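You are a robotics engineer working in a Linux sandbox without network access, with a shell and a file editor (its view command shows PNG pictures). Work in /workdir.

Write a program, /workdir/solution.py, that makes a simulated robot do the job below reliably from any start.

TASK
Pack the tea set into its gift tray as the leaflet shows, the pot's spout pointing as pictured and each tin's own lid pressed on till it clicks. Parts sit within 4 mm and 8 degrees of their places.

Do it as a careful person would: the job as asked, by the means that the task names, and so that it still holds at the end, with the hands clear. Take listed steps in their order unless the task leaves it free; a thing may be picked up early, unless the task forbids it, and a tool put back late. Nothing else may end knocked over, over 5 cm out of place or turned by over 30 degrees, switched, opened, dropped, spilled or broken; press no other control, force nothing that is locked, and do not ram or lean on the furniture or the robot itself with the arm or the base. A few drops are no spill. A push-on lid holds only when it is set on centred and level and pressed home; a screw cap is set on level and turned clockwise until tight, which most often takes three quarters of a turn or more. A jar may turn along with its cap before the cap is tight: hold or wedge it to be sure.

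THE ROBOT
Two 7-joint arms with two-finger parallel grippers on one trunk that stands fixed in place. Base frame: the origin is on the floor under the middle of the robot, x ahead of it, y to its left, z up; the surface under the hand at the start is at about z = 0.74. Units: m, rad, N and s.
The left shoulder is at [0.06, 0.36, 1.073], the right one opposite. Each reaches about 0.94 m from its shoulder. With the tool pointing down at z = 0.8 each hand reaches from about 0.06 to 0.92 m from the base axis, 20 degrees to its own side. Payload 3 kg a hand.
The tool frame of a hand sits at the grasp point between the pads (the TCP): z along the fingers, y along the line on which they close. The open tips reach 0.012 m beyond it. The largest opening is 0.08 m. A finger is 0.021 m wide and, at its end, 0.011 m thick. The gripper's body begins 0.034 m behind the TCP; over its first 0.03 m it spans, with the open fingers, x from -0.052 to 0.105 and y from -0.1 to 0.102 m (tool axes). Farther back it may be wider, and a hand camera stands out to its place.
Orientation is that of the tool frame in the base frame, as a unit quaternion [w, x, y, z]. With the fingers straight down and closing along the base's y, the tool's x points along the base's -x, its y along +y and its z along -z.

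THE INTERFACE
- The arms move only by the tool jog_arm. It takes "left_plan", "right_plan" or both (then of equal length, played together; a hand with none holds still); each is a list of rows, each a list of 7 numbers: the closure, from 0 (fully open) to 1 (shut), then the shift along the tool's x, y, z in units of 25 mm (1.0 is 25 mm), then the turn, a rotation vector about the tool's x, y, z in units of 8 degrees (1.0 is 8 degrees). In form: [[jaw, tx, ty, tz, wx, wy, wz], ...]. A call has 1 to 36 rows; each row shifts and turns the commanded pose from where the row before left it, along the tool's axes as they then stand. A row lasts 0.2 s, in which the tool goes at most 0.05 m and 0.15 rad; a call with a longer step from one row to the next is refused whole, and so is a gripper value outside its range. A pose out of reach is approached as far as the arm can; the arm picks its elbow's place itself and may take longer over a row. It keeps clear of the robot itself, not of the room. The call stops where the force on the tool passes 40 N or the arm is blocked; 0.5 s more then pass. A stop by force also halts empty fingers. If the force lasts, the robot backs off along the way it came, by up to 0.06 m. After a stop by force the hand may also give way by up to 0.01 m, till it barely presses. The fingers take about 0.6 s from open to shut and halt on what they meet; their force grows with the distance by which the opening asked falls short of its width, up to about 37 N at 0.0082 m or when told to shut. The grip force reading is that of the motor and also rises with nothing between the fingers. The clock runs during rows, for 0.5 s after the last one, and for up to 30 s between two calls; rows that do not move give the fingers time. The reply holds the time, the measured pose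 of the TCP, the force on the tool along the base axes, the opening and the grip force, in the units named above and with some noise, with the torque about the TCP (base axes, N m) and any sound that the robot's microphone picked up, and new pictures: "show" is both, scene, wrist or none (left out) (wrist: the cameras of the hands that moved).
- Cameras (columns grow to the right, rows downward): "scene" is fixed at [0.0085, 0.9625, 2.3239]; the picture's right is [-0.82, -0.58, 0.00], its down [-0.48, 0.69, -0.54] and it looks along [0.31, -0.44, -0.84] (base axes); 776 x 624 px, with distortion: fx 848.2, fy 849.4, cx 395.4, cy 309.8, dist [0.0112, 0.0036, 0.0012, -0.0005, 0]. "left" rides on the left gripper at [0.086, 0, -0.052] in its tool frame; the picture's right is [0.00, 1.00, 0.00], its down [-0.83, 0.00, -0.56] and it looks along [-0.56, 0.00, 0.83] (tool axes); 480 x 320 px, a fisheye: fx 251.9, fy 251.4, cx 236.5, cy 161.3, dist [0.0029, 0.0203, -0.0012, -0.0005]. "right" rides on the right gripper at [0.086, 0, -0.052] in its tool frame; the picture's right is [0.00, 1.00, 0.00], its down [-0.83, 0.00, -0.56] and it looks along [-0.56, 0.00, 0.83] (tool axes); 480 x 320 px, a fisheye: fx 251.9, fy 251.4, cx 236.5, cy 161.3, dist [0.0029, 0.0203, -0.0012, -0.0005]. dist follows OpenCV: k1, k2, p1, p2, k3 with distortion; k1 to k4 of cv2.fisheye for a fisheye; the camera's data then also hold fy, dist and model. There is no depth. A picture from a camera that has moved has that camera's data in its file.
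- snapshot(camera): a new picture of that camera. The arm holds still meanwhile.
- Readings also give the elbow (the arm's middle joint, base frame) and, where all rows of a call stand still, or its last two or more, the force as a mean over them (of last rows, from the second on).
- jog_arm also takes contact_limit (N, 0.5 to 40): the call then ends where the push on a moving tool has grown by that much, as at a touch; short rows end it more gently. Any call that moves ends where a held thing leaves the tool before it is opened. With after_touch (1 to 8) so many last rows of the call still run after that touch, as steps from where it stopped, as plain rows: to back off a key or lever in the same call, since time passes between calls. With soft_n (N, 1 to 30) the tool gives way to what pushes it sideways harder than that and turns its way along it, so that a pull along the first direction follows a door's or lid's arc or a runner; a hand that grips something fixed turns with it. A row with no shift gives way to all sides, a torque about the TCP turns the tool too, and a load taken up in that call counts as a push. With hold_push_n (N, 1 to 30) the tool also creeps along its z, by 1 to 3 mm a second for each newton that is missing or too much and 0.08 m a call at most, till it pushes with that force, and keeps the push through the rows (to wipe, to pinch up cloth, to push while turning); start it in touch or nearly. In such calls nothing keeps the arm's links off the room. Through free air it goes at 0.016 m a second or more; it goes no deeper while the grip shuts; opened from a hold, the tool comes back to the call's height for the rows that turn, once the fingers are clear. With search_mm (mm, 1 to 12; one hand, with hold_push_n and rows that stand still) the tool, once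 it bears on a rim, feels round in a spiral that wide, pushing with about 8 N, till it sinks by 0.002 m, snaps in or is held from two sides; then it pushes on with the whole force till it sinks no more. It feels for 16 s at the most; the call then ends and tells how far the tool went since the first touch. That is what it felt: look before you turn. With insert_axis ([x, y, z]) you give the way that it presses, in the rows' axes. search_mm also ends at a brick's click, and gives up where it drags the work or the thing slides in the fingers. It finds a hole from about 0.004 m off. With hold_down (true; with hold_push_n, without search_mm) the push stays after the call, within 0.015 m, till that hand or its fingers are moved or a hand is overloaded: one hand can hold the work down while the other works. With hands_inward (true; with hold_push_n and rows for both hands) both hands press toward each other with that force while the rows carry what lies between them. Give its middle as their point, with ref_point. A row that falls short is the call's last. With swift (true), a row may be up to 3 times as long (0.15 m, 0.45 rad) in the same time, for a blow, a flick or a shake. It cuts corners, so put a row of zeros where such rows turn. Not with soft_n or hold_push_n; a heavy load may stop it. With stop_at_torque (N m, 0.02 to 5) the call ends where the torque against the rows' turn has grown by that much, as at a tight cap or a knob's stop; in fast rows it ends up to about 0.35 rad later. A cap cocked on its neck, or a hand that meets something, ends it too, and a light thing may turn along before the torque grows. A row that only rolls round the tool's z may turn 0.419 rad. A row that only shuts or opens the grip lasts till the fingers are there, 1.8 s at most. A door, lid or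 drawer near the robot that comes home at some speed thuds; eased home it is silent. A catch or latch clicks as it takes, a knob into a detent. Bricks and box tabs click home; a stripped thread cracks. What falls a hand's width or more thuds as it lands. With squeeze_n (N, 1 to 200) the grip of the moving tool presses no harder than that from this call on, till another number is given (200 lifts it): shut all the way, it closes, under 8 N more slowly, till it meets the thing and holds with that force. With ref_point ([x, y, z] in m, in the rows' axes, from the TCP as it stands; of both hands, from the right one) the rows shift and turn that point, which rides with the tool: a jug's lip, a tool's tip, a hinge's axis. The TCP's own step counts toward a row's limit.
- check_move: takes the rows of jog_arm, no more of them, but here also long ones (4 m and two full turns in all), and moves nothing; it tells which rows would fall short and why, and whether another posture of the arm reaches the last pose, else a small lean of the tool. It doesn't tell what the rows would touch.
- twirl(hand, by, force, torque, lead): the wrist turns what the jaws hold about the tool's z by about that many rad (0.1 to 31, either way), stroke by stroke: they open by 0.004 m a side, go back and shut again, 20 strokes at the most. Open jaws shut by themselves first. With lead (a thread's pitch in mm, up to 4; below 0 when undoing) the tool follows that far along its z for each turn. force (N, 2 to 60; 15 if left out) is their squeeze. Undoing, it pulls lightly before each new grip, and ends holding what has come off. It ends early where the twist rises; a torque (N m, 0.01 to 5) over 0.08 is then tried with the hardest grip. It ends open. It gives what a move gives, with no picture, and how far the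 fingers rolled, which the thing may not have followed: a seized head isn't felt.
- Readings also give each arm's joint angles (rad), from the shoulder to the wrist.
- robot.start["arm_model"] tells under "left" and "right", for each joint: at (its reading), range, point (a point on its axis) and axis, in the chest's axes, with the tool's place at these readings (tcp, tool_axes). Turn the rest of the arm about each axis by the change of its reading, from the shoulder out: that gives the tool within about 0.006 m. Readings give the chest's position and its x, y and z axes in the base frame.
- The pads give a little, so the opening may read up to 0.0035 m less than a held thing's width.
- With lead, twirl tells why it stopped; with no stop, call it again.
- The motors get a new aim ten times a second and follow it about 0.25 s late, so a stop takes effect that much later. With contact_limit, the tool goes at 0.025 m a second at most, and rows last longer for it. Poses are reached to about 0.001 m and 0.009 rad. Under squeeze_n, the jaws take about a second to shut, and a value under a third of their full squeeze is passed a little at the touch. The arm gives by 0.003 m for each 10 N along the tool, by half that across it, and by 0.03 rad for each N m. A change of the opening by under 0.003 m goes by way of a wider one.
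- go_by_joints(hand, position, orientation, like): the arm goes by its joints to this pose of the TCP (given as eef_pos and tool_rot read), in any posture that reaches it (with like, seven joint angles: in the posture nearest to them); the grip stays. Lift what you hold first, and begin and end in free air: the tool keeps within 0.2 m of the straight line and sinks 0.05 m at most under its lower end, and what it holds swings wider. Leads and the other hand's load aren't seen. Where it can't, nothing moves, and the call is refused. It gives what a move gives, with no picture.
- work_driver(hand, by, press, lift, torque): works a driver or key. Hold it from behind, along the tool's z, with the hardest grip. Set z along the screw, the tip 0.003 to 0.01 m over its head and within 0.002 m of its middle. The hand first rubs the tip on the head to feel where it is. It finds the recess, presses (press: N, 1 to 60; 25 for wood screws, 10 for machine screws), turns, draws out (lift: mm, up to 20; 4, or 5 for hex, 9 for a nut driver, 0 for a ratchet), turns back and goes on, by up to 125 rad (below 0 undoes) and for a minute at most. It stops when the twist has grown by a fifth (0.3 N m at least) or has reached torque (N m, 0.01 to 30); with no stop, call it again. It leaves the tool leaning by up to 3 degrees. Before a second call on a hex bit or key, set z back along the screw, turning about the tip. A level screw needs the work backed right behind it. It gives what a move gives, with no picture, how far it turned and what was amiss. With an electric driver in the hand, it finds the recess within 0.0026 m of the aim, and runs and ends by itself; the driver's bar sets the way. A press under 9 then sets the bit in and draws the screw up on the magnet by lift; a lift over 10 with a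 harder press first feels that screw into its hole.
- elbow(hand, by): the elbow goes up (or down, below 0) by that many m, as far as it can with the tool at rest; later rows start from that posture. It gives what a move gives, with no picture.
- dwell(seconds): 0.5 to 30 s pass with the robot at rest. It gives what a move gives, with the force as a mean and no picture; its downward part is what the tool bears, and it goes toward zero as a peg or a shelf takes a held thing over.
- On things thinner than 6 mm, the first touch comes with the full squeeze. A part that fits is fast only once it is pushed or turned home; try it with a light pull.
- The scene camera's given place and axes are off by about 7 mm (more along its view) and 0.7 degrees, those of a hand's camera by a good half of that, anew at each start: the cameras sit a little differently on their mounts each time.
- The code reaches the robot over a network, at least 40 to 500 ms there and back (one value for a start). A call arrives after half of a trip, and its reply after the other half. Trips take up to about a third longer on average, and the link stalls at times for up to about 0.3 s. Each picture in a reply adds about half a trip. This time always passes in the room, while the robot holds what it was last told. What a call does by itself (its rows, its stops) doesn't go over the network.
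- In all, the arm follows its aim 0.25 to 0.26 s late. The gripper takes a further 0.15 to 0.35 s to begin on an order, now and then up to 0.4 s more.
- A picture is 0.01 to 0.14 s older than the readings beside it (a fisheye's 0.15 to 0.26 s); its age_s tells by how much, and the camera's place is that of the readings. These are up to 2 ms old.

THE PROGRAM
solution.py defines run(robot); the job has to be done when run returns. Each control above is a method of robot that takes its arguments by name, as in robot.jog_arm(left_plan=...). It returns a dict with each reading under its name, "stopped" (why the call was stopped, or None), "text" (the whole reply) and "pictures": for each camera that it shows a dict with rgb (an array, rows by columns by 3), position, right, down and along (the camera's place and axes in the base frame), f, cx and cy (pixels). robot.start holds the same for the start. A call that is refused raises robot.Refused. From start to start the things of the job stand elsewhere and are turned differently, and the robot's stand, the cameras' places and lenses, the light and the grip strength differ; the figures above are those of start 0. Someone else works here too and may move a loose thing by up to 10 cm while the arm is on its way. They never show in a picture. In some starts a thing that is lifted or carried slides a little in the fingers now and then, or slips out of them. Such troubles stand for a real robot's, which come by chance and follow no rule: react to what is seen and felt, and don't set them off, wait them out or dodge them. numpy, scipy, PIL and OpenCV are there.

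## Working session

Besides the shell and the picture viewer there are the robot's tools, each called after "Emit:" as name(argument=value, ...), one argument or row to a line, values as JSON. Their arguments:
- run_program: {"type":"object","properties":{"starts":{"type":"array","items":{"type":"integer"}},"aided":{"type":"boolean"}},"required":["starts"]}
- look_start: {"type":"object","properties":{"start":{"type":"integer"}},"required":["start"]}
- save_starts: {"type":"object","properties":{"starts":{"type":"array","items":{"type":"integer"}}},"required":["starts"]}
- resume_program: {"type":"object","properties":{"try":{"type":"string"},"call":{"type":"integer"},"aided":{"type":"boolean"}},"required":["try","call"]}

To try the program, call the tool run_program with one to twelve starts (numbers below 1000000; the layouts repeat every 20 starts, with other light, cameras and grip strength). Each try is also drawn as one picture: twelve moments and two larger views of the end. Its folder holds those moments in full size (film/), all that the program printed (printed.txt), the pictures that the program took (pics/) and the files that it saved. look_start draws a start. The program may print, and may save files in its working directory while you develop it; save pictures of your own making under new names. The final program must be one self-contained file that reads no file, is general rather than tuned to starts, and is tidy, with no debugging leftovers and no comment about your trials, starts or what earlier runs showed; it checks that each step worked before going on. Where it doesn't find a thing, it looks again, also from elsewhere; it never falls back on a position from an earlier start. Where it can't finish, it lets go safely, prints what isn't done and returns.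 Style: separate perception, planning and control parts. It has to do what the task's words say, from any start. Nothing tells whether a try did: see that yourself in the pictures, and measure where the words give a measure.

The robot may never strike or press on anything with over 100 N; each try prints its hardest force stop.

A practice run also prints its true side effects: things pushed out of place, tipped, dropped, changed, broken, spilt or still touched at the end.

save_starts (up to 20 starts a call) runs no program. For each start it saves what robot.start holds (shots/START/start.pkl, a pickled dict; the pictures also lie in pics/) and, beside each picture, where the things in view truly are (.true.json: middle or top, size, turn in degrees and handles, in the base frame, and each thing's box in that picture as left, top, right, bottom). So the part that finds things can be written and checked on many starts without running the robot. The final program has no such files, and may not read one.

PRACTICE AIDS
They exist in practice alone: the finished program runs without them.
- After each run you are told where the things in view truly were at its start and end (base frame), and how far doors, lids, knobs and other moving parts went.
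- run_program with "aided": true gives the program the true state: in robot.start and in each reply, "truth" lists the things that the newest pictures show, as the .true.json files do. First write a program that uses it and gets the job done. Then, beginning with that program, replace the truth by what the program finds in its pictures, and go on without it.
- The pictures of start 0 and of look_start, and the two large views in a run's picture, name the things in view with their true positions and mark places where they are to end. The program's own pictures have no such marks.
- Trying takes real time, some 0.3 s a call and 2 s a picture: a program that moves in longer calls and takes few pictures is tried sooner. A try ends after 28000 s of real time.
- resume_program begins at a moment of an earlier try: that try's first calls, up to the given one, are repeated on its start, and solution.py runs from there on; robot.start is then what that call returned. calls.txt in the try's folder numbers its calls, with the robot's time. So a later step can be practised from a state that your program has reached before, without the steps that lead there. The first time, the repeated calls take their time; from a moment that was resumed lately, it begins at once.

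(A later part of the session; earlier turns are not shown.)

```bash
cd /workdir; cat src/35_fit.py src/37_leaflet.py
```

```text
# ======================================================================================
# Perception: the pose of one part
# ======================================================================================

@dataclass(eq=False)
class Solid:
    """A shape at a pose."""
    shape: Shape
    pose: np.ndarray = None
    score: float = 0.0

    @property
    def middle(self):
        return apply(self.pose, self.shape.centre)

    @property
    def cloud(self):
        return apply(self.pose, self.shape.cloud)

    def hides(self, points, eye, margin=1.5 * MM):
        """Whether it stands between each point and the eye, or nearly so."""
        back = inverse(self.pose)
        points, eye = apply(back, points), apply(back, eye)
        rays, towards = unit(eye - points), self.shape.centre - points
        aside = towards - rays * np.maximum((towards * rays).sum(1), 0)[:, None]
        near = np.linalg.norm(aside, axis=1) < self.shape.reach + margin
        if near.any():
            near[near] = self.shape.blocks(points[near] + margin * unit(aside[near]), eye)
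        return near


def best_of(fits):
    return max(fits, key=lambda fit: fit.score)


def placed(shape, rotation, middle):
    return pose_of(rotation, middle - rotation @ shape.centre)


def best_views(views, point, count):
    """The views that show the surroundings of a point most closely, steeply and wholly."""
    ring = point + 0.018 * radial(np.arange(0, 360, 45))
    merits = [view.sees(view.project(ring)).mean() ** 2 * max(unit(view.eye - point)[2], 0)
              / np.linalg.norm(view.eye - point) for view in views]
    return [views[i] for i in np.argsort(merits)[::-1][:count] if merits[i] > 0.4]


class Contour:
    """A shape's contour in one view, with the edges that the picture shows within reach (m) of it."""

    def __init__(self, shape, pose, view, reach, others=()):
        points, directions, materials = shape.outline(apply(inverse(pose), view.eye))
        points, directions = apply(pose, points), directions @ pose[:3, :3].T
        pixels, normals, scale = view.across(points, directions)
        seen = view.sees(pixels) & view.sees(pixels + 3 * normals) & ~hidden(points, view.eye, others)
        self.visible = seen.mean() if len(seen) else 0.0
        seen = np.flatnonzero(seen)[::1 + seen.sum() // 160]
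        self.points, self.directions, self.scale = points[seen], directions[seen], scale[seen]
        self.pixels, self.normals, self.materials = pixels[seen], normals[seen], materials[seen]
        self.reach = max(2.0, reach * view.focal[0] / np.linalg.norm(view.eye - apply(pose, shape.centre)))
        self.offsets, self.strength = self._edges(view) if len(seen) else (np.zeros(0), np.zeros(0))

    def _edges(self, view):
        change, steps = profiles(view.balanced, self.pixels, self.normals, self.reach)
        grey = change.mean(-1)
        contrast = np.sqrt(grey ** 2 + 4 * ((change - grey[..., None]) ** 2).sum(-1))
        contrast = contrast / (sample(view.balanced, self.pixels).mean(-1, keepdims=True) + 0.25)
        line = self.pixels[:, None] + np.arange(steps[0] - 2.5, steps[-1] + 2.6, 0.5)[:, None] * self.normals[:, None]
        share = view.share(self.materials, line)
        belonging = ndimage.uniform_filter1d(0.25 + share[:, :-10] * (1 - 0.5 * share[:, 10:]), 7, axis=1)
        return edge_offsets(contrast / (contrast + 0.4) * belonging, steps, self.reach)

    def matches(self):
        """For each point, how surely (0 to 1) there is an edge right at it, but for a small shift of the view."""
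        shift = robust_step(self.normals, self.offsets, self.strength, 1.0, np.eye(2) * (1 + self.strength.sum() / 8))
        misses = (self.offsets - self.normals @ shift) / (0.45 * self.reach)
        return np.minimum(self.strength / 0.2, 1) * np.exp(-0.5 * misses ** 2)


def spread(shifts, turns, shift_axes=np.eye(3), turn_axes=np.eye(3)):
    """The stiffness of a prior with those spreads: shifts (mm) along some axes and turns (degrees) about others."""
    return block_diag(shift_axes * np.multiply(shifts, MM) ** -2 @ shift_axes.T,
                      turn_axes * np.radians(turns) ** -2 @ turn_axes.T)


def leeway(shape, pose, shifts, tilts, axes=np.eye(3), spin=7):
    """The prior for a part that may have shifted along the axes and tilted, and spun if its contour can show it."""
    own = swing(axes[:, 2], np.copysign(1, axes[:, 2] @ pose[:3, 2]) * pose[:3, 2]) @ axes
    return spread(shifts, np.r_[np.broadcast_to(tilts, 2), spin if shape.shows_spin else 0.7], axes, own)


def fit_shape(shape, pose, views, reaches, prior, others):
    """Moves a shape till its contours lie on the pictures' edges; the prior ties it to where it starts.

    The arm's own errors shift each view by a pixel or so, and light and shade make a thing look a little
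    larger or smaller than it is. Both are allowed for.
    """
    expected = pose
    slack = np.diag(np.r_[(0.15 * MM) ** -2, np.full(2 * len(views), 1.5)])
    for reach in reaches:
        pivot = apply(pose, shape.centre)
        contours = [Contour(shape, pose, view, reach * MM, others) for view in views]
        rows = np.concatenate([c.scale[:, None] * np.c_[c.directions, np.cross(c.points - pivot, c.directions),
                                                        np.ones(len(c.points))] for c in contours])
        rows = np.c_[rows, block_diag(*[c.normals for c in contours])]
        offsets = np.concatenate([c.offsets for c in contours])
        weights = np.concatenate([c.strength * 150 * c.visible / max(len(c.strength), 1) for c in contours])
        tolerance = np.concatenate([np.full(len(c.offsets), c.reach / 3) for c in contours])
        back = np.r_[apply(expected, shape.centre) - pivot,
                     Rotation.from_matrix(expected[:3, :3] @ pose[:3, :3].T).as_rotvec()]
        stiffness = block_diag(prior + spread(reach, 4 * reach), slack)
        step = robust_step(rows, offsets, weights, tolerance, stiffness, np.r_[prior @ back, 0 * slack[0]])
        pose = nudged(pose, step[:6], pivot)
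    return pose


def fringe(shape, pose, view):
    """Points just outside a shape's silhouette, and the material inside each."""
    eye = apply(inverse(pose), view.eye)
    points, directions, materials = shape.outline(eye)
    points = (points + 4 * MM * directions)[::3]
    outside = ~shape.blocks(points + 2 * shape.reach * unit(points - eye), eye)
    return apply(pose, points[outside]), materials[::3][outside]


def agreement(shape, pose, views, others=()):
    """How well the views bear a pose out (0 to 1): edges on its contour, its colours inside and not outside."""
    edges, spill, weight, inside = 0.0, 0.0, 0.0, []
    for view in views:
        contour = Contour(shape, pose, view, 1.6 * MM, others)
        if contour.visible < 0.15:
            continue
        face, materials = shape.face(apply(inverse(pose), view.eye))
        samples = []
        for points, materials in ((apply(pose, face), materials), fringe(shape, pose, view)):
            pixels = view.project(points)
            seen = view.sees(pixels) & ~hidden(points, view.eye, others)
            samples.append((materials[seen], view.share(materials[seen], pixels[seen])))
        inside.append(samples[0])
        spill += contour.visible * samples[1][1].sum() / max(len(samples[1][1]), 1)
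        edges += contour.visible * contour.matches().mean()
        weight += contour.visible
    if not inside:
        return 0.0
    materials, shares = map(np.concatenate, zip(*inside))
    counts = np.bincount(materials)
    votes = np.minimum(counts, 30)
    filling = np.exp(votes @ np.log((np.bincount(materials, shares) + 0.5) / (counts + 1)) / max(votes.sum(), 1))
    return edges / max(weight, 0.4) * np.sqrt(filling * (1 - spill / weight))


def slide(shape, pose, views):
    """Slides a pose over the ground to where the shape's colours fill it best; also returns how well they do."""
    steps = np.linspace(-0.55, 0.55, 11) * shape.reach
    shifts = np.stack(np.meshgrid(steps, steps, 0), -1).reshape(-1, 3)
    total, weight = 0, 0.3
    for view in views:
        face, materials = shape.face(apply(inverse(pose), view.eye), 120)
        middle = apply(pose, shape.centre)
        moves = view.project(middle + shifts) - view.project(middle)
        for sign, (points, materials) in ((1, (apply(pose, face), materials)), (-0.8, fringe(shape, pose, view))):
            pixels = view.project(points)[:, None] + moves
            rarity = np.maximum(np.bincount(materials)[materials], 4) ** -0.5
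            seen = view.sees(pixels) * rarity[:, None] / (rarity.sum() + 1e-9)
            total = total + sign * (view.share(materials, pixels) * seen).sum(0)
            weight = weight + 0.5 * seen.sum(0)
    merit = total / weight
    return shifted(pose, shifts[merit.argmax()]), merit.max()


def spun(pose, degrees):
    return pose @ pose_of(turn("z", degrees))


def flipped(shape, pose):
    return placed(shape, pose[:3, :3] @ turn("x", 180), apply(pose, shape.centre))


def label_spin(pose, views, others):
    """By how many degrees a tin's pale labels are turned from where the pose has them, and how clearly they show."""
    ring = radial(np.arange(360))
    points = apply(pose, MM * (TIN_RADIUS * ring + np.arange(17, 29, 2)[:, None, None] * UP))
    rising, filling = np.zeros(360), np.zeros(360)
    for view in views:
        pixels = view.project(points)
        facing = (unit(view.eye - points) @ pose[:3, :3] * ring).sum(-1)
        seen = view.sees(pixels) & ~hidden(points.reshape(-1, 3), view.eye, others).reshape(facing.shape)
        weight = ndimage.minimum_filter1d(np.interp(facing, (0.15, 0.45), (0, 1)) * seen, 10, mode="wrap")
        pale = ndimage.uniform_filter1d(sample(view.balanced, pixels).min(-1), 8, mode="wrap")
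        palest = ndimage.maximum_filter1d(pale, 32, mode="wrap") + 0.1
        rising += (weight * (np.roll(pale, -4, 1) - np.roll(pale, 4, 1)) / palest).mean(0)
        filling += (weight * (pale - np.average(pale, weights=weight + 1e-9)) / palest).mean(0)
    rising, filling = (values[:180] + values[180:] for values in (rising, filling))
    edges = np.roll(rising, LABEL_SPAN - 90) - np.roll(rising, -LABEL_SPAN - 90)
    best = np.argmax(edges + np.roll(ndimage.uniform_filter1d(filling, 2 * LABEL_SPAN, mode="wrap"), 90))
    return wrapped(best, 180), max(edges[best], 0)


def with_labels(shape, pose, views, others):
    """The pose of a tin drawn towards the spin that its labels show; any other shape's pose as it is."""
    degrees, clarity = label_spin(pose, views, others) if shape.is_tin else (0, 0)
    return spun(pose, degrees * np.interp(clarity, (0.1, 0.5), (0, 1)))


def likely_spins(shape, pose, views, others):
    """The pose turned about the shape's own axis to where its labels, or its spout, lip or head, may be."""
    def scores(start, angles):
        return np.array([agreement(shape, spun(start, angle), views[:2], others) for angle in angles])

    if shape.is_tin:
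        return [spun(pose, label_spin(pose, views, others)[0])]
    coarse, fine = np.arange(0, 360, 12), np.arange(-7.5, 8, 3)
    merits = scores(pose, coarse)
    merits *= merits == ndimage.maximum_filter1d(merits, 3, mode="wrap")
    first, second = coarse[np.argsort(-merits)[:2]]
    starts = [spun(pose, angle) for angle in {first, second, (first + 180) % 360}]
    return [spun(start, fine[scores(start, fine).argmax()]) for start in starts]


def attitudes(shape, stance):
    """Rotations from which to start fitting a part that is 'upright', 'leaning' or 'lying'."""
    if shape.long:
        rolls = {"upright": (0,), "leaning": (-25, 25), "lying": (-65, 65, 180)}[stance]
        return [turn("z", heading) @ turn("x", roll) for heading in range(0, 180, 15) for roll in rolls]
    rings = {"upright": [(0, 1)], "leaning": [(10, 3), (28, 6)], "lying": [(55, 10), (90, 12), (125, 8), (180, 1)]}
    return [turn(radial(np.array(360 * i / count)), tilt) for tilt, count in rings[stance] for i in range(count)]


def resolve(shape, place, views, floor, stance, others, footing):
    """The best pose of a part that rests near a place in that stance, as a Solid with its score."""
    def fitted(pose, reaches, prior):
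        pose = fit_shape(shape, pose, views, reaches, prior, others)
        credit = footing(apply(pose, shape.cloud)) * np.interp(tilt_of(pose), (140, 170), (1, 0.75))
        return Solid(shape, pose, credit * agreement(shape, pose, views, others))

    shifts, tilt = (30, 30, 4), 0.1 if stance == "upright" else 30
    trials = []
    for rotation in attitudes(shape, stance):
        middle = np.r_[place[:2], floor - ((shape.cloud - shape.centre) @ rotation[2]).min()]
        trials.append(slide(shape, placed(shape, rotation, middle), views[:3]))
    trials.sort(key=lambda trial: -trial[1])
    starts = [pose for pose, merit in trials[:1 if stance == "upright" else 9] if merit > 0.12]
    fits = [fitted(pose, (6, 4, 3, 2), spread(shifts, (tilt, tilt, 60))) for pose in starts]
    poses = [fit.pose for fit in sorted(fits, key=lambda fit: -fit.score)[:2] if fit.score > 0.15]
    if shape.period and not shape.long:
        poses = [spin for pose in poses for spin in likely_spins(shape, pose, views, others)]
    fits = [fitted(pose, (3, 2, 2, 1.5, 1.5), leeway(shape, pose, shifts, tilt)) for pose in poses]
    return best_of([Solid(shape), *fits])


def colour_map(plan, views, height, names=MATERIALS, masks=None):
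    """For each cell of a plan, how likely it holds each of the named materials, and how well it was seen."""
    total, weights = np.zeros((len(names), *plan.shape), np.float32), np.zeros(plan.shape, np.float32)
    for i, view in enumerate(views):
        pixels, weight = plan.lay(view, height)
        if masks:
            weight *= cv2.remap(masks[i], pixels, None, cv2.INTER_NEAREST)
        weights += weight
        for layer, name in zip(total, names):
            layer += cv2.remap(view.shares[MATERIAL_INDEX[name]], pixels, None, cv2.INTER_LINEAR) * weight
    return total / (255 * weights + 5), weights


def likely_places(shape, plan, colours, count):
    """The places at which a shape's colours gather into a spot of about its size, the likeliest first."""
    own = np.unique(shape.materials)
    layer = np.minimum(colours[own].sum(0), 1)
    near, wide = (cv2.GaussianBlur(layer, (0, 0), sigma / plan.cell)
                  for sigma in shape.reach * np.array([0.35, 0.85]))
    merit = near - wide
    for material in own:
        merit = merit * np.clip(0.2 + cv2.GaussianBlur(colours[material], (0, 0), 0.012 / plan.cell) * 8, 0, 1)
    peaks = (merit == ndimage.maximum_filter(merit, int(0.035 / plan.cell))) & (merit > 0.04)
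    return plan.xy[peaks][np.argsort(-merit[peaks])[:count]]


# ======================================================================================
# The job as the leaflet shows it
# ======================================================================================

LID_SEAT = 36 * MM  # the height of a lid's foot over that of its pot or tin


@dataclass(eq=False)
class Part(Solid):
    name: str = ""
    seat: np.ndarray = None  # its pose when packed, in the frame of the tray or of its base
    base: Solid = None  # the part that it is the lid of
    joined: Shape = None  # for a lid that clicks on: the shape that it and its base then make together
    packed: bool = False

    @property
    def clicks(self):
        return self.joined is not None


def leaflet_parts():
    """The parts in the order of the leaflet's steps. Their shapes' axes are drawn parallel to the tray's."""
    def in_pocket(name, shape, pocket):
        x, y, _ = POCKETS[pocket]
        return Part(shape, name=name, seat=pose_of(position=(x * MM, y * MM, -POCKET_DEPTH)))

    def lid_of(base, shape, joined=None):
        return Part(shape, name=f"lid of the {base.name}", seat=pose_of(position=LID_SEAT * UP), base=base,
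                    joined=joined)

    pot = in_pocket("pot", pot_shape(), "pot")
    colours = ("red", "green", "black")
    tins = [in_pocket(f"{colour} tin", tin_shape(colour), f"tin {i + 1}") for i, colour in enumerate(colours)]
    lids = [lid_of(tin, tin_lid_shape(colour), tin_shape(colour, closed=True)) for tin, colour in zip(tins, colours)]
    glazes = {"green": cup_shape("celadon"), "white": cup_shape("white"), "blue": cup_shape("blue")}
    cups = [in_pocket(f"cup {i + 1} ({glaze})", glazes[glaze], f"cup {i + 1}")
            for i, glaze in enumerate(("green", "white", "blue", "blue", "white", "green"))]
    scoop = Part(scoop_shape(), name="scoop", seat=pose_of(position=(SLOT[0] * MM, SLOT[1] * MM, -SLOT_DEPTH)))
    return [pot, lid_of(pot, pot_lid_shape()), in_pocket("jug", jug_shape(), "jug"), *tins, *lids,
            scoop, in_pocket("tortoise", tortoise_shape(), "tortoise"), *cups]
```

```bash
cd /workdir; cat src/40_scene.py src/52_room.py
```

```text
# ======================================================================================
# Perception: the scene as a whole
# ======================================================================================

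def overlapping(a, b):
    """Whether two solids claim the same room."""
    if np.linalg.norm(a.middle - b.middle) > a.shape.reach + b.shape.reach:
        return False
    shares = []
    for one, other in ((a, b), (b, a)):
        hull = other.shape.hull
        local = apply(inverse(other.pose), one.cloud[:200])
        shares.append(((local @ hull[:, :3].T + hull[:, 3]).max(1) < 0).mean())
    return max(shares) > 0.15


class Scene:
    """What is known of the table: the tray, the board, the clutter and the parts."""

    SURE, CLEAR, LIKELY = 0.66, 0.58, 0.40  # scores

    def __init__(self, tray):
        self.tray = tray
        self.parts = leaflet_parts()
        self.board, self.board_half = tray, TRAY_HALF
        self.plan = Plan(tray[:3, 3] + (0.12, 0, 0), np.array([0.45, 0.75]), 2 * MM)
        self.colourful = np.zeros(self.plan.shape, bool)
        self.leaflet = np.zeros(self.plan.shape, bool)

    @property
    def board_top(self):
        return self.tray[2, 3] - TRAY_THICKNESS

    @property
    def table_top(self):
        return self.board_top - BOARD_THICKNESS

    def known(self, but=()):
        return [part for part in self.parts if part.pose is not None and part not in but]

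    def missing(self):
        return [part for part in self.parts if part.pose is None]

    def around(self, point, but=(), radius=0.13):
        return [part for part in self.known(but) if np.linalg.norm(part.middle[:2] - point[:2]) < radius]

    def goal(self, part):
        if part.base is None:
            return self.tray @ part.seat
        goal = self.goal(part.base) @ part.seat
        return shifted(goal, (part.base.middle - goal[:3, 3]) * (1, 1, 0)) if part.base.packed else goal

    def seated(self, part, pose):
        """Whether a part at that pose sits in its place, with room to spare within the task's bounds."""
        miss = inverse(self.goal(part)) @ pose
        turned = abs(wrapped(heading_of(miss[:3, 0]), part.shape.period)) if part.shape.period else 0
        shift = apply(miss, part.shape.centre) - part.shape.centre
        return np.hypot(*shift[:2]) < 3.6 * MM and abs(shift[2]) < 3 * MM and tilt_of(miss) < 6 and turned < 6

    def join(self, lid):
        """From its click on, a lid and its base are one part."""
        lid.base.shape, lid.packed = lid.joined, True
        self.parts.remove(lid)

    def unpack(self, part):
        for other in self.parts:
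            other.packed &= part not in (other, other.base)

    def astray(self, part):
        """Whether a part is neither packed nor nearly in its place."""
        return not part.packed and np.linalg.norm((self.goal(part) - part.pose)[:3, 3]) > 6 * MM

    def on_tray(self, part):
        return bool(within(self.tray, TRAY_HALF, part.middle))

    def ground(self, points):
        """The height of the table, the board or the tray's top under each point."""
        return np.where(within(self.tray, TRAY_HALF, points), self.tray[2, 3],
                        np.where(within(self.board, self.board_half, points), self.board_top, self.table_top))

    def floors(self, place, but=()):
        """The heights at which a part may rest near a place: on the ground, in a pocket or on a packed part."""
        floors = [float(self.ground(place))]
        for other in self.parts:
            if other.base is None and np.linalg.norm(self.goal(other)[:2, 3] - place[:2]) < 0.018:
                taken = other.packed and other not in but
                floors.append(other.cloud[:, 2].max() - 6.5 * MM if taken else self.goal(other)[2, 3])
        return floors

    def footing(self, cloud):
        """A factor that falls from 1 as points sink deeper into the ground than anything could."""
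        lowest = np.min([self.ground(cloud + 6 * MM * side) for side in radial(np.arange(0, 360, 90))], axis=0)
        sunk = lowest - POCKET_DEPTH * within(self.tray, TRAY_HALF, cloud) - cloud[:, 2]
        return np.interp(sunk.max(), (3.5 * MM, 8 * MM), (1, 0.5))

    def squared(self, part):
        """The pose in which a part would stand squarely on the nearest floor, or None if it is far from that."""
        floor = min(self.floors(part.middle, but=[part]), key=lambda floor: abs(floor - part.pose[2, 3]))
        if tilt_of(part.pose) < 10 and abs(floor - part.pose[2, 3]) < 5 * MM:
            return pose_of(swing(part.pose[:3, 2], UP) @ part.pose[:3, :3], (*part.middle[:2], floor))
        return None

    def clutter(self):
        """The heights of the other things on the table, taken to rise steeply from their outlines."""
        heights = 0
        for mask, highest in ((self.colourful, 0.04), (self.leaflet, 0.26)):
            depth = cv2.distanceTransform(mask.astype(np.uint8), cv2.DIST_L2, 3) * self.plan.cell
            heights = np.maximum(heights, mask * np.minimum(4 * MM + 1.5 * depth, highest))
        return heights

    def find_board(self, views):
        plan = Plan(self.tray[:3, 3], np.array([0.36, 0.63]), 3 * MM)
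        colours, _ = colour_map(plan, views, self.board_top, ["board"])
        grey = cv2.morphologyEx((colours[0] > 0.4).astype(np.uint8), cv2.MORPH_OPEN, np.ones((5, 5)))
        labels, _ = ndimage.label(grey | within(self.tray, TRAY_HALF + 0.015, plan.xy))
        board = labels == labels[plan.index(self.tray[:3, 3])]
        (x, y), size, heading = cv2.minAreaRect(plan.xy[board].astype(np.float32))
        self.board = pose_of(turn("z", heading), (x, y, self.board_top))
        self.board_half = np.array(size) / 2 + plan.cell / 2

    def find_leaflet(self, views):
        """Takes the large patch behind the board that is not the table's wood for the standing leaflet."""
        colours, weight = colour_map(self.plan, views, self.table_top, ["wood"])
        behind = (within(shifted(self.tray, self.tray[:3, 1] * 0.5), (0.35, 0.35), self.plan.xy)
                  & ~within(self.board, self.board_half + 0.06, self.plan.xy))
        patch = ndimage.binary_opening(behind & ((weight < 0.1) | (colours[0] < 0.4)), np.ones((15, 15)))
        self.leaflet = ndimage.binary_fill_holes(patch)

    def map_clutter(self, views):
        """Marks what is colourful and no known part, wherever the views show the table well."""
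        masks = []
        for view in views:
            mask = np.ones(view.clear.shape, np.uint8)
            for solid in self.known():
                outline = cv2.convexHull(view.project(solid.cloud[:300]).astype(np.int32))
                cv2.fillConvexPoly(mask, outline, 0)
                cv2.polylines(mask, [outline], True, 0, int(7 * view.focal[0] * MM / (view.eye - solid.middle)[2]))
            masks.append(mask)
        dull = ("board", "wood", "black", "brown", "cream", "white", "steel")
        colours, weight = colour_map(self.plan, views, self.table_top + 5 * MM, dull, masks)
        seen = weight > 0.25
        colourful = ndimage.binary_opening(seen & (colours.sum(0) < 0.5), np.ones((3, 3)))
        self.colourful = np.where(seen, colourful, self.colourful) & ~within(self.tray, TRAY_HALF + 0.025, self.plan.xy)
        for part in self.known():
            self.colourful[self.plan.index(part.cloud)] = False

    def track_tray(self, views):
        """Updates the poses of the tray and all that is packed in it; tells whether it is about where it was."""
        tray, share = fit_tray(views, self.tray, (10, 7, 5, 3, 2, 2), self.known(), firmness=100)
        if share > 0.45:
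            self.move_tray(tray)
        return share > 0.45

    def move_tray(self, tray):
        for part in self.parts:
            if part.packed:
                part.pose = tray @ inverse(self.tray) @ part.pose
        self.tray = tray

    def leads(self, views, centre, half_size, count):
        """The shapes of the missing parts, each with the free places in a region where its colours gather."""
        plan = Plan(centre, np.broadcast_to(half_size, 2), 3 * MM)
        colours, _ = colour_map(plan, views, self.board_top + 0.016)
        leads = []
        for shape in dict.fromkeys(part.shape for part in self.missing()):
            places = [place for place in likely_places(shape, plan, colours, 4 * count)
                      if not self.around(place, radius=0.016) and not self.leaflet[self.plan.index(place)]]
            leads += [(shape, place) for place in places[:count]]
        return leads

    def hiders(self, point, but=()):
        return [*self.around(point, but), Felt(self.tray)]

    def fit_upright(self, shape, place, views):
        ground = float(self.ground(place))
        views = best_views(views, np.r_[place[:2], ground + 0.015], 4)
        if not views:
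            return Solid(shape)
        return resolve(shape, place, views, ground, "upright", self.hiders(place), self.footing)

    def examine(self, shape, place, views, but=()):
        """The best pose of a shape near a place, whether it stands, leans or lies there."""
        floors, others = self.floors(place, but), self.hiders(place, but)

        def in_stance(stance):
            return best_of([resolve(shape, place, views, floor, stance, others, self.footing) for floor in floors])

        best = in_stance("upright")
        for stance, needed in (("leaning", 0.25 < best.score < 0.9), ("lying", best.score < self.SURE)):
            fit = in_stance(stance) if needed else best
            if fit.score > best.score + 0.02 and tilt_of(fit.pose) > 6:
                best = fit
        return best

    def refit(self, part, pose, views, prior):
        """A part fitted anew, from a pose that is nearly right."""
        others = self.hiders(part.middle, but=[part])
        pose = fit_shape(part.shape, pose, views, (4, 3, 2, 1.5, 1.5), prior, others)
        pose = with_labels(part.shape, pose, views, others)
        return Solid(part.shape, pose, agreement(part.shape, pose, views, others))

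    def refit_standing(self, part, views, shift):
        """The same on the premise that it stands squarely, within about that shift (mm) of its known place."""
        pose = self.squared(part)
        if pose is None:
            return Solid(part.shape)
        return self.refit(part, pose, views, leeway(part.shape, pose, (shift, shift, 0.1), 0.1))

    def remeasure(self, part, views):
        """A part that has hardly moved, taken to stand squarely unless it clearly fits better otherwise."""
        square = self.refit_standing(part, views, 5)
        if square.pose is not None and any(lid.packed and lid.base is part for lid in self.parts):
            return square  # under its lid, a pot hardly shows a tilt; the lid does
        loose = self.refit(part, part.pose, views, leeway(part.shape, part.pose, 5, 6))
        return loose if square.pose is None or loose.score > square.score + 0.05 else square

    def review(self, part, views, thorough):
        """Updates a part's pose from close views, or forgets it if they show that it has gone."""
        views = best_views(views, part.middle, 3)
        if len(views) < 2 and not thorough:
            return
        fit = self.remeasure(part, views)
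        if thorough or fit.score < self.LIKELY:
            fresh = self.examine(part.shape, part.middle, views, but=[part])
            swung = 0 if fresh.pose is None else angle_between(fresh.pose[:3, 2], fit.pose[:3, 2])
            if part.clicks and swung > 90:  # a tin's lid looks much the same from either side
                fresh.pose = flipped(part.shape, fresh.pose)
            if fresh.score > fit.score + 0.08 * (swung > 6):
                fit = fresh
        part.pose, part.score = fit.pose if fit.score > 0.8 * self.LIKELY else None, fit.score
        if part.packed and (part.pose is None or not self.seated(part, part.pose)):
            self.unpack(part)

    def shows(self, view, part):
        """How well one view bears a part's pose out."""
        return agreement(part.shape, part.pose, [view], self.hiders(part.middle, but=[part]))

    def fit_held(self, part, view):
        """The pose of a part in the fingers: much as it was gripped, or else slid down or swung between the pads."""
        shape, others = part.shape, self.around(part.middle, but=[part])
        closing = view.tool[:3, 1]
        level = unit(np.cross(closing, UP))
        firm = fit_shape(shape, part.pose, [view], (2, 2, 1.5, 1.5),
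                         leeway(shape, part.pose, (0.5, 0.7, 0.4), (0.6, 1.3), view.tool[:3, :3], spin=3.5), others)
        axes = np.c_[level, closing, np.cross(level, closing)]
        slid = fit_shape(shape, firm, [view], (8, 6, 4, 3, 2, 1.5),
                         leeway(shape, firm, (0.5, 0.2, 6), (0.7, 15), axes, spin=1), others)
        return best_of([Solid(shape, pose, trust * agreement(shape, pose, [view], others))
                        for pose, trust in ((firm, 1.0), (slid, 0.85))])

    def assign(self, fits, least):
        """Gives the best of the fits to missing parts of their shapes; only a lid and its base may share room."""
        for fit in sorted(fits, key=lambda fit: -fit.score):
            twins = [part for part in self.missing() if part.shape is fit.shape]
            if twins and fit.score > least:
                part = min(twins, key=lambda part: np.linalg.norm(self.goal(part)[:3, 3] - fit.middle))
                touched = [other for other in self.known() if overlapping(fit, other)]
                if all(fit.score > self.CLEAR and (other is part.base or other.base is part) for other in touched):
                    part.pose, part.score = fit.pose, fit.score


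# ======================================================================================
# Planning: room for the hand
# ======================================================================================

def skin(boxes, spacing):
    """Points all over the surfaces of boxes."""
    points = []
    for low, high in boxes:
        axes = [np.linspace(a, b, 1 + int(np.ceil((b - a) / spacing))) for a, b in zip(low, high)]
        grid = np.stack(np.meshgrid(*axes), -1).reshape(-1, 3)
        points.append(grid[(np.isclose(grid, low) | np.isclose(grid, high)).any(1)])
    return np.concatenate(points).astype(np.float32)


PALM_SKIN = np.r_[skin(PALM_BOXES[[0, 3, 4]], 12 * MM), skin(PALM_BOXES[1:3], 18 * MM)]
FINGER_SKIN = skin(finger_boxes(0), 5.5 * MM)
FINGER_SIDES = np.repeat([1, -1], len(FINGER_SKIN) // 2)[:, None] * np.float32([0, 0.5, 0])


def hand_points(tools, openings):
    """Points on the fingers and on the rest of the hand, for each of a number of tool poses."""
    tools = np.asarray(tools, np.float32)
    fingers = FINGER_SKIN + np.float32(openings).reshape(-1, 1, 1) * FINGER_SIDES
    return [points @ tools[:, :3, :3].transpose(0, 2, 1) + tools[:, None, :3, 3] for points in (fingers, PALM_SKIN)]


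class Terrain:
    """The heights of the ground and of all that stands on it, widened by each of a few margins."""

    MARGINS = (2, 4, 6, 10, 20)  # mm

    def __init__(self, scene, solids):
        self.plan = scene.plan
        heights = (scene.ground(self.plan.xy) + scene.clutter()).astype(np.float32)
        for solid in solids:
            points = apply(solid.pose, solid.shape.points)
            np.maximum.at(heights, self.plan.index(points), points[:, 2])
        self.heights = {}
        for margin in self.MARGINS:
            size = 1 + 2 * round(margin * MM / self.plan.cell)
            self.heights[margin] = cv2.dilate(heights, cv2.getStructuringElement(cv2.MORPH_ELLIPSE, (size, size)))

    def headroom(self, points, margin):
        """The least height of each set of points over whatever lies within the margin of them."""
        return (points[..., 2] - self.heights[margin][self.plan.index(points)]).min(-1)

    def room(self, tools, openings):
        """For each tool pose, the widest margin (mm) that the fingers keep to their sides; 0 if the hand touches."""
        room = np.zeros(len(tools))
        for first in range(0, len(tools), 500):
            batch = slice(first, first + 500)
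            fingers, palm = hand_points(tools[batch], openings[batch])
            clear = self.headroom(palm, 6) > 3 * MM
            for margin in self.MARGINS[:-1]:
                clear &= self.headroom(fingers, margin) > MM
                room[batch][clear] = margin
        return room

    def rise(self, tools, opening, load=None, margin=20, clearance=12 * MM):
        """How far each tool pose must rise for the hand, and the points that it holds, to pass over everything."""
        points = hand_points(tools, opening)
        if load is not None:
            points.append(np.array([apply(tool, load) for tool in tools]))
        return clearance - np.min([self.headroom(group, margin) for group in points], axis=0)

    def route(self, body, start, goal, opening, load=None):
        """The legs of a way from start to goal: straight up, across above everything, and straight down."""
        way = np.array([start, *body.glide(start, goal, fine=True)])
        cruise = (way[:, 2, 3] + self.rise(way, opening, load)).max()
        first, last = (shifted(pose, UP * max(cruise - pose[2, 3], 0)) for pose in (start, goal))
        return [first], body.glide(first, last), [goal]
```

```bash
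cd /workdir; cat src/55_moves.py src/70_arm.py
```

```text
# ======================================================================================
# Planning: moves
# ======================================================================================

MOST_LEAN, MOST_ROLL = 62, 13  # degrees from straight down, and of the closing line from level
FINGER_GAP = 3 * MM  # the least by which each open finger stands off a part


@dataclass
class Move:
    """One hand takes a part and sets it down at the target pose."""
    part: Part
    hand: str
    held: np.ndarray  # the part's pose in the tool frame
    width: float
    gaps: tuple  # how far each finger stands off, when taking and when leaving
    target: np.ndarray
    final: bool  # whether the target is the part's place in the tray

    @property
    def snaps(self):
        """Whether the move is to end with the click of a lid."""
        return self.final and self.part.clicks


def slant_costs(ups):
    """For upward directions in tool axes: a cost for the hand's lean and its closing line's; infinite past bounds."""
    lean = np.degrees(np.arccos(np.clip(-ups[..., 2], -1, 1)))
    roll = np.degrees(np.arcsin(np.clip(abs(ups[..., 1]), 0, 1)))
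    return np.where((lean < MOST_LEAN) & (roll < MOST_ROLL), lean / 12 + roll / 3, np.inf)


def room_costs(room):
    return np.where(room > 0, np.interp(room, (2, 4, 6, 10), (3, 1.2, 0.5, 0)), np.inf)


def reach_costs(body, tools):
    """A cost that grows as a joint nears its limit, at the poses or on the way down to them."""
    spare = body.solve(np.r_[tools, pose_of(position=0.06 * UP) @ tools]).reshape(2, -1).min(0)
    return np.where(spare > 0.04, np.interp(spare, (0.04, 0.15, 0.4), (4, 1.5, 0)), np.inf)


def repeat_costs(tools, failed):
    """A cost for each likeness to a tool pose that has failed."""
    return sum(1.5 * np.exp(-((tools - pose)[:, :3] ** 2 @ (3, 3, 3, 1000)).sum(1)) for pose in failed)


def grasp_attitudes(shape, pose):
    """Tool axes, in the shape's frame, that close across its axis, and those that close along it."""
    tilted = tilt_of(pose) > 3
    level = heading_of(np.cross(UP, pose[2, :3])) % 10 if tilted else 0
    headings = (0, 180) if shape.long else np.arange(0, 360, 10) + level
    pitches = np.arange(-180, 180, 5) if tilted else (0, -10, 10, -20, 20, -30, 30, 45)
    across = Rotation.from_euler("ZY", list(itertools.product(headings, pitches)), degrees=True).as_matrix() @ DOWN
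    ends = list(itertools.product(headings, (-90, 90)))
    along = Rotation.from_euler("ZX", ends, degrees=True).as_matrix() @ DOWN
    return [rotations[np.isfinite(slant_costs(pose[2, :3] @ rotations))] for rotations in (across, along)]


def grasps_of(shape, pose):
    """The grasps that suit a shape at that pose: tool poses in the shape's frame, their widths and their costs."""
    across, along = grasp_attitudes(shape, pose)
    kinds = [(across, *grip) for grip in shape.grips] + [(along, shape.height / 2, 5 * MM)] * shape.is_tin
    tools, widths, costs = [], [], []
    for rank, (rotations, height, depth) in enumerate(kinds):
        x, y, z = np.moveaxis((shape.cloud - height * UP).astype(np.float32) @ rotations.astype(np.float32), -1, 0)
        swept = (abs(x) < 11.5 * MM) & (z < 12.5 * MM - depth)
        bearing = swept & (abs(x) < 6 * MM) & (abs(z) < 4 * MM)
        near, far = (y * swept).max(1), (-y * swept).max(1)
        good = ((np.maximum(near, far) < (abs(y) * bearing).max(1) + 1.5 * MM) & (abs(near - far) < 1.5 * MM)
                & (z.min(1) + depth > -31 * MM) & (near + far < OPENING - 4 * FINGER_GAP))
        tools += [pose_of(rotation, height * UP - depth * rotation[:, 2]) for rotation in rotations[good]]
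        widths.append((near + far)[good])
        costs.append(rank + abs(rotations[good, 2, 0]))
    return np.reshape(tools, (-1, 4, 4)), np.concatenate(widths), np.concatenate(costs)


def stances_of(pose):
    """The rotations in which to set a part down, with their costs: upright, or at least more nearly so."""
    tilt = tilt_of(pose)
    axes = [unit(np.cross(UP, pose[2, :3]))] if 1 < tilt < 170 else radial(np.arange(0, 360, 60))
    leans = [lean for lean in (12, 24, 60, 90, 105) if 35 < tilt - lean < 2 * MOST_LEAN - 10]
    return [(np.eye(3), 0)] + [(turn(axis, -lean), lean / 5) for axis in axes for lean in leans]


def distinct(poses):
    """The indices of the different poses, and for each pose its number among those."""
    keys = poses[:, :3].round(4).reshape(-1, 12) @ np.sqrt(np.arange(2, 14))
    return np.unique(keys.round(9), return_index=True, return_inverse=True)[1:]


class Planner:
    """Chooses the next move: straight into the tray if it can, else by way of a free spot on the board."""

    def __init__(self, scene, bodies):
        self.scene, self.bodies = scene, bodies
        self.hand = None  # the one that is out over the table
        self.carried = None  # the move whose part is in that hand
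        self.failed = {hand: [] for hand in bodies}  # tool poses of moves that came to nothing

    def takes(self, part, terrain):
        """The grasps for which there is room where the part lies, with their widths, costs and margins."""
        if self.carried:
            return [np.array([value]) for value in (inverse(self.carried.held), self.carried.width, 0, 2)]
        grasps, widths, costs = grasps_of(part.shape, part.pose)
        sag = (part.cloud[:, 2] - self.scene.ground(part.cloud)).min()
        sag = 0 if self.scene.on_tray(part) else np.clip(sag, -3 * MM, 3 * MM)
        tools = shifted(part.pose, -sag * UP) @ grasps
        room = terrain.room(tools, widths + 2 * FINGER_GAP)
        costs = costs + slant_costs(tools[:, 2, :3]) + room_costs(room)
        return [values[room > 0] for values in (grasps, widths, costs, room)]

    def best_move(self, part, targets, penalties, final):
        """The cheapest pairing of a grasp and a target for which there is room and reach at both ends."""
        terrain = Terrain(self.scene, self.scene.known(but=[part]))
        grasps, widths, costs, rooms = self.takes(part, terrain)
        if not len(grasps) or not len(targets):
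            return None
        taking = part.pose @ grasps
        ups, which = np.unique(targets[:, 2, :3].round(6), axis=0, return_inverse=True)
        alike = targets[:, :3, :3].reshape(-1, 9) @ (taking[:, :3, :1] * grasps[:, None, :3, 0]).reshape(-1, 9).T
        pairs = (costs + slant_costs(ups @ grasps[:, :3, :3]).T)[which] + penalties[:, None] + 0.2 * (1 - alike)
        order = np.flatnonzero(np.isfinite(pairs))
        order = order[np.argsort(pairs.flat[order])[:30000]]
        for first in range(0, len(order), 3000):
            target, grasp = np.unravel_index(order[first:first + 3000], pairs.shape)
            leaving = targets[target] @ grasps[grasp]
            index, back = distinct(leaving)
            room = terrain.room(leaving[index], widths[grasp][index] + 2 * FINGER_GAP)[back]
            total = pairs[target, grasp] + room_costs(room)
            fitting = np.argsort(total)[:(room > 0).sum()]
            for group in np.split(fitting, [300]):
                hand, best = self.best_reach(taking[grasp[group]], leaving[group], total[group])
                if hand:
                    k = group[best]
                    gaps = [FINGER_GAP + (margin - 2) * MM / 2 for margin in (rooms[grasp[k]], room[k])]
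                    held, width = inverse(grasps[grasp[k]]), widths[grasp[k]]
                    return Move(part, hand, held, width, gaps, targets[target[k]], final)
        return None

    def best_reach(self, taking, leaving, costs):
        """The hand and the index of the pair of tool poses that cost least with reach counted in, or Nones."""
        best, least = (None, None), np.inf
        if len(costs):
            tools = np.r_[taking, leaving]
            index, back = distinct(tools)
            for hand in [self.hand] if self.carried else HANDS:
                extra = reach_costs(self.bodies[hand], tools[index]) + repeat_costs(tools[index], self.failed[hand])
                total = costs + extra[back].reshape(2, -1).sum(0) + 0.8 * (hand != self.hand)
                if total.min() < least:
                    best, least = (hand, total.argmin()), total.min()
        return best

    def into_tray(self, part):
        goal = self.scene.goal(part)
        if any(overlapping(Solid(part.shape, goal), other) for other in self.scene.known(but=[part, part.base])):
            return None
        targets = np.array([spun(goal, angle) for angle in range(0, 360, part.shape.period or 10)])
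        return self.best_move(part, targets, np.zeros(len(targets)), final=True)

    def free_spots(self, part, shun):
        """Places on the board that have room, and that a hand which can pack the part reaches; with their costs."""
        scene, plan = self.scene, self.scene.plan
        heights = Terrain(scene, scene.known(but=[part])).heights[2]
        level = abs(heights - scene.board_top) < MM
        inset, clear = (cv2.distanceTransform(mask.astype(np.uint8), cv2.DIST_L2, 3) * plan.cell
                        for mask in (level, heights < scene.board_top + MM))
        goal = scene.goal(part)[:3, 3]
        costs = 50 * np.clip(0.08 - clear, 0, None) + 3 * np.linalg.norm(plan.xy - goal[:2], axis=-1)
        costs[inset < np.hypot(*part.shape.cloud[:, :2].T).max() + 12 * MM] = np.inf
        for point in shun:
            costs += 60 * np.clip(0.12 - np.linalg.norm(plan.xy - point[:2], axis=-1), 0, None)
        packers = [body for body in self.bodies.values() if body.reaches(goal + 0.03 * UP)]
        spots = []
        while len(spots) < 20 and np.isfinite(costs.min()):
            cost, spot = costs.min(), np.r_[plan.xy.reshape(-1, 2)[costs.argmin()], scene.board_top]
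            costs[np.linalg.norm(plan.xy - spot[:2], axis=-1) < 0.035] = np.inf
            if any(body.reaches(spot + 0.03 * UP) for body in packers):
                spots.append((spot, cost))
        return spots

    def onto_board(self, part, shun=()):
        """A move that leaves a part at a free spot: more nearly upright if it can, else as it lies."""
        move = self.to_free_spot(part, stances_of(part.pose), shun)
        if move is None and tilt_of(part.pose) > 45:
            return self.to_free_spot(part, [(part.pose[:3, :3], 0)], [*shun, part.middle])
        return move

    def to_free_spot(self, part, stances, shun):
        wanted = heading_of(self.scene.goal(part)[:3, 0])
        spare = 4 * MM if self.carried else 0  # the fingers may reach past a part that has slid in them
        spots, targets, penalties = self.free_spots(part, shun), [], []
        for (stance, penalty), angle in itertools.product(stances, range(-180, 180, 20)):
            rotation = turn("z", wanted + angle) @ stance
            lowest = ((part.shape.cloud - part.shape.centre) @ rotation[2]).min()
            targets += [placed(part.shape, rotation, spot + (spare - lowest) * UP) for spot, _ in spots]
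            penalties += [cost + penalty + abs(wrapped(angle, part.shape.period or 1)) / 90 for _, cost in spots]
        return self.best_move(part, np.array(targets), np.array(penalties), final=False)

    def hemmed_in_by(self, part):
        """A part beside the tray that could no longer be taken once this one is packed, if there is one."""
        packed = [other for other in self.scene.known(but=[part]) if not self.scene.astray(other)]
        coming = Solid(part.shape, self.scene.goal(part))
        near = self.scene.around(coming.middle, [part, *packed], 0.16)
        if near:
            before, after = Terrain(self.scene, packed), Terrain(self.scene, [*packed, coming])
            for other in near:
                if not len(self.takes(other, after)[0]) and len(self.takes(other, before)[0]):
                    return other
        return None

    def next_move(self, part):
        """The move that brings a part nearer to being packed, which may be to clear another out of its way."""
        goal = self.scene.goal(part)[:3, 3]
        later = self.hemmed_in_by(part)
        move = later and self.onto_board(later, shun=[goal, later.middle]) or self.into_tray(part)
        neighbours = [other for point in (goal, part.middle) for other in self.scene.around(point, but=[part])
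                      if self.scene.astray(other)]
        neighbours.sort(key=lambda other: min(np.linalg.norm(other.middle - point) for point in (goal, part.middle)))
        if move is None and not any(self.scene.on_tray(other) for other in neighbours):
            move = self.onto_board(part, shun=[part.middle] if tilt_of(part.pose) < 10 else [])
        for other in neighbours:
            move = move or self.onto_board(other, shun=[goal, part.middle])
        return move

# ======================================================================================
# Control: the arms
# ======================================================================================

class Setback(Exception):
    """A step that did not go as planned; the job goes on from a fresh look."""


class Slipped(Setback):
    pass


class Bumped(Setback):
    pass


class OutOfReach(Setback):
    pass


class TrayMoved(Setback):
    pass


class Arm:
    """Moves one hand along poses and keeps its latest readings."""

    SHIFT_UNIT, TURN_UNIT, MOST_ROWS = 0.025, np.radians(8), 36
    FAST, LADEN, CAREFUL, GUARDED, SLOW, CREEP = 0.045, 0.03, 0.012, 0.005, 0.003, 0.0012  # metres per row

    def __init__(self, robot, hand):
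        self.robot, self.hand = robot, hand
        self.readings = dict(robot.start)
        self.heard = ""
        self.knocks = 0  # moves that the robot broke off because the arm ran into something
        self.jaw = 0.0
        self.bias = np.eye(4)  # from the tool's pose as read to its pose as the latest picture has it
        self.body = Kinematics(robot.start, hand)
        self.camera = Camera(inverse(self.pose) @ given_pose(robot.start["pictures"][hand]))

    def reading(self, name):
        return self.readings[f"{self.hand}_{name}"]

    def _call(self, control, **arguments):
        try:
            reply = control(**arguments)
        except self.robot.Refused as refusal:
            raise OutOfReach(str(refusal)) from refusal
        self.readings.update(reply)
        self.heard += str(reply.get("heard", ""))
        return reply

    @property
    def pose_as_read(self):
        w, x, y, z = self.reading("tool_rot")
        return pose_of(Rotation.from_quat([x, y, z, w]).as_matrix(), self.reading("eef_pos"))

    @property
    def pose(self):
        return self.pose_as_read @ self.bias

    @property
    def width(self):
        return self.reading("grip_width")

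    def heard_click(self):
        return "snap" in self.heard or "click" in self.heard

    def _rows(self, path, stride, start=None, swivel=0.13):
        rows, here = [], self.pose if start is None else start
        for goal in path:
            rotation, shift = here[:3, :3], goal[:3, 3] - here[:3, 3]
            spin = Rotation.from_matrix(rotation.T @ goal[:3, :3]).as_rotvec()
            count = int(np.ceil(max(np.linalg.norm(shift) / stride, np.linalg.norm(spin) / swivel) - 1e-6))
            for _ in range(count):
                rows.append([self.jaw, *rotation.T @ shift / count / self.SHIFT_UNIT, *spin / count / self.TURN_UNIT])
                rotation = rotation @ Rotation.from_rotvec(spin / count).as_matrix()
            here = goal
        return [[float(value) for value in row] for row in rows]

    def _still(self, count):
        return [[float(self.jaw), 0.0, 0.0, 0.0, 0.0, 0.0, 0.0]] * count

    def _play(self, rows, **options):
        """Runs the rows. Returns whether they ended at a touch, and raises a Setback on any other stop."""
        for first in range(0, len(rows), self.MOST_ROWS):
            plan = {f"{self.hand}_plan": rows[first:first + self.MOST_ROWS]}
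            reason = self._call(self.robot.jog_arm, **plan, **options)["stopped"]
            if reason is None:
                continue
            if "as much as was asked" in reason:
                return True
            if "left the tool" in reason:
                raise Slipped("the part has left the fingers")
            self.knocks += 1
            raise Bumped(reason.split(";")[0])
        return False

    def can_follow(self, path):
        rows = self._rows(path, stride=1.0, swivel=1.0) + self._still(1)
        try:
            text = self.robot.check_move(**{f"{self.hand}_plan": rows})["text"]
        except self.robot.Refused:
            return False
        return "fall short" not in text

    def follow(self, *legs, settle=2):
        """Moves along legs, each a list of poses with its stride, pausing between them so as to cut no corner."""
        rows, here = [], self.pose
        for path, stride in legs:
            leg, here = self._rows(path, stride, here), path[-1]
            rows += self._still(1 if rows and leg else 0) + leg
        self._play(rows + self._still(settle))
        miss = inverse(here) @ self.pose
        if np.linalg.norm(miss[:3, 3]) > 0.012 or Rotation.from_matrix(miss[:3, :3]).magnitude() > 0.08:
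            raise OutOfReach(f"the {self.hand} hand fell short of its aim")

    def settle(self, rows=1):
        self._play(self._still(rows))

    def adjust(self, goal, tolerance=0.8 * MM):
        """Brings the hand to a pose close by, taking up the play of its joints."""
        for _ in range(3):
            miss = inverse(goal) @ self.pose
            if np.linalg.norm(miss[:3, 3]) < tolerance and Rotation.from_matrix(miss[:3, :3]).magnitude() < 0.015:
                return
            self.follow(([goal], self.CAREFUL), settle=1)

    def feel(self, goal, stride=CREEP, force=3.0):
        """Moves slowly towards a pose; tells whether it touched something on the way."""
        return self._play(self._rows([goal], stride), contact_limit=force)

    def open_to(self, width, wait=False):
        self.jaw = float(np.clip(1 - width / OPENING, 0, 1))
        if wait:
            self._play(self._still(3))

    def grip(self, force):
        self.jaw = 1.0
        self._play(self._still(3), squeeze_n=force)

    def push(self, force):
        """Presses along the fingers with that force."""
        self._play(self._still(10), hold_push_n=force)

    def rise(self, by, stride=CAREFUL):
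        self.follow(([shifted(self.pose, by * UP)], stride))

    def elbow_sway(self):
        """How far the elbow stands beside the upright plane through the shoulder and the wrist."""
        wrist = apply(self.pose, np.array([0, 0, -0.21])) - self.body.shoulder
        return abs(unit(np.cross(UP, wrist)) @ (self.reading("elbow") - self.body.shoulder))

    def raise_elbow(self):
        self._call(self.robot.elbow, hand=self.hand, by=0.3)

    def twisted(self):
        """Whether the upper arm has turned over, as it may when it passes through the upright."""
        return abs(self.reading("joint angles")[2]) > 1.3

    def untwist(self):
        """Goes by the joints to the resting pose, in the plain posture."""
        rest = self.body.rest
        x, y, z, w = Rotation.from_matrix(rest[:3, :3]).as_quat().tolist()
        self._call(self.robot.go_by_joints, hand=self.hand, position=rest[:3, 3].tolist(), orientation=[w, x, y, z],
                   like=self.body.plain_posture(rest[None])[0].tolist())

    def look(self):
        reply = self._call(self.robot.snapshot, camera=self.hand)
        view = View(reply["pictures"][self.hand], self.camera, self.width)
        self.bias = inverse(self.pose_as_read) @ view.tool
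        return view


def poses_of(legs):
    return [pose for path, _ in legs for pose in path]


class Rig:
    """Both arms: one works over the table while the other waits at the side."""

    def __init__(self, robot):
        self.arms = {hand: Arm(robot, hand) for hand in HANDS}
        self.out = set(HANDS)
        self.arm = self.arms["left"]
        self.scene = None

    def use(self, hand):
        for other in self.out - {hand}:
            self.park(other)
        self.arm, self.out = self.arms[hand], {hand}
        return self.arm

    def park(self, hand, move=None):
        """Takes a hand to its resting pose at the side, and the arm to its plain posture."""
        arm = self.arm = self.arms[hand]
        try:
            arm.follow(*self.route(arm.body.rest, move), settle=0)
        except OutOfReach:
            if arm.pose[2, 3] < arm.body.rest[2, 3] - 0.08:
                raise
            arm.untwist()
        if arm.twisted():
            arm.untwist()

    def terrain(self, but=()):
        return Terrain(self.scene, self.scene.known(but))

    def route(self, goal, move=None, start=None):
        """The legs of a free way to a pose, for the empty hand or for one that carries out a move."""
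        arm = self.arm
        start = arm.pose if start is None else start
        if self.scene is None:
            return [(arm.body.glide(start, goal), arm.FAST)]
        load = apply(move.held, move.part.shape.cloud[:300]) if move else None
        up, across, down = self.terrain([move.part] if move else []).route(arm.body, start, goal, arm.width, load)
        return [(up, arm.CAREFUL), (across, arm.LADEN if move else arm.FAST), (down, arm.CAREFUL)]

    def way_to(self, goal, move=None, onward=()):
        """A route that the arm is known to be able to follow, and to follow on from through some further poses."""
        arm = self.arm
        if arm.elbow_sway() > 0.1:
            arm.raise_elbow()
        for last_try in (not arm.twisted(), True):
            legs = self.route(goal, move)
            if arm.can_follow([*poses_of(legs), *onward]):
                return legs
            if last_try:
                raise OutOfReach(f"the {arm.hand} hand has no way to {goal[:3, 3].round(2)}")
            self.park(arm.hand, move)

    def approach(self, goal, move=None, onward=()):
        """Travels to a pose close above things, feeling its way on the last stretch down."""
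        self.arm.follow(*self.way_to(goal, move, onward)[:-1], settle=0)
        if self.arm.pose[2, 3] > goal[2, 3] + 3 * MM and self.arm.feel(goal, self.arm.GUARDED, force=5):
            raise Bumped("the hand met something on its way down")
        self.arm.settle()

    def look_at(self, point, distance, heading, pitch):
        """A view of a point, with the hand as much higher or as much more aslant as it needs; None if out of reach."""
        arm, mount = self.arm, self.arm.camera.mount
        rotation = attitude(heading, pitch)
        pose = pose_of(rotation, point - rotation @ (mount[:3, 3] + distance * mount[:3, 2]))
        sideways = radial(arm.body.bearing(point) + 90)
        poses = np.array([nudged(pose, np.r_[0, 0, 0, np.radians(lean) * sideways], point)
                          for lean in (0, 10, -10, 20, -20, 30, -30, 40)])
        if self.scene:
            poses[:, 2, 3] += np.maximum(self.terrain().rise(poses, OPENING), 0)
        if arm.jaw < 1:
            arm.open_to(OPENING)
        for pose in poses[arm.body.solve(poses) > 0.08][:2]:
            with suppress(OutOfReach):
                arm.follow(*self.way_to(pose))
                return arm.look()
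        return None
```

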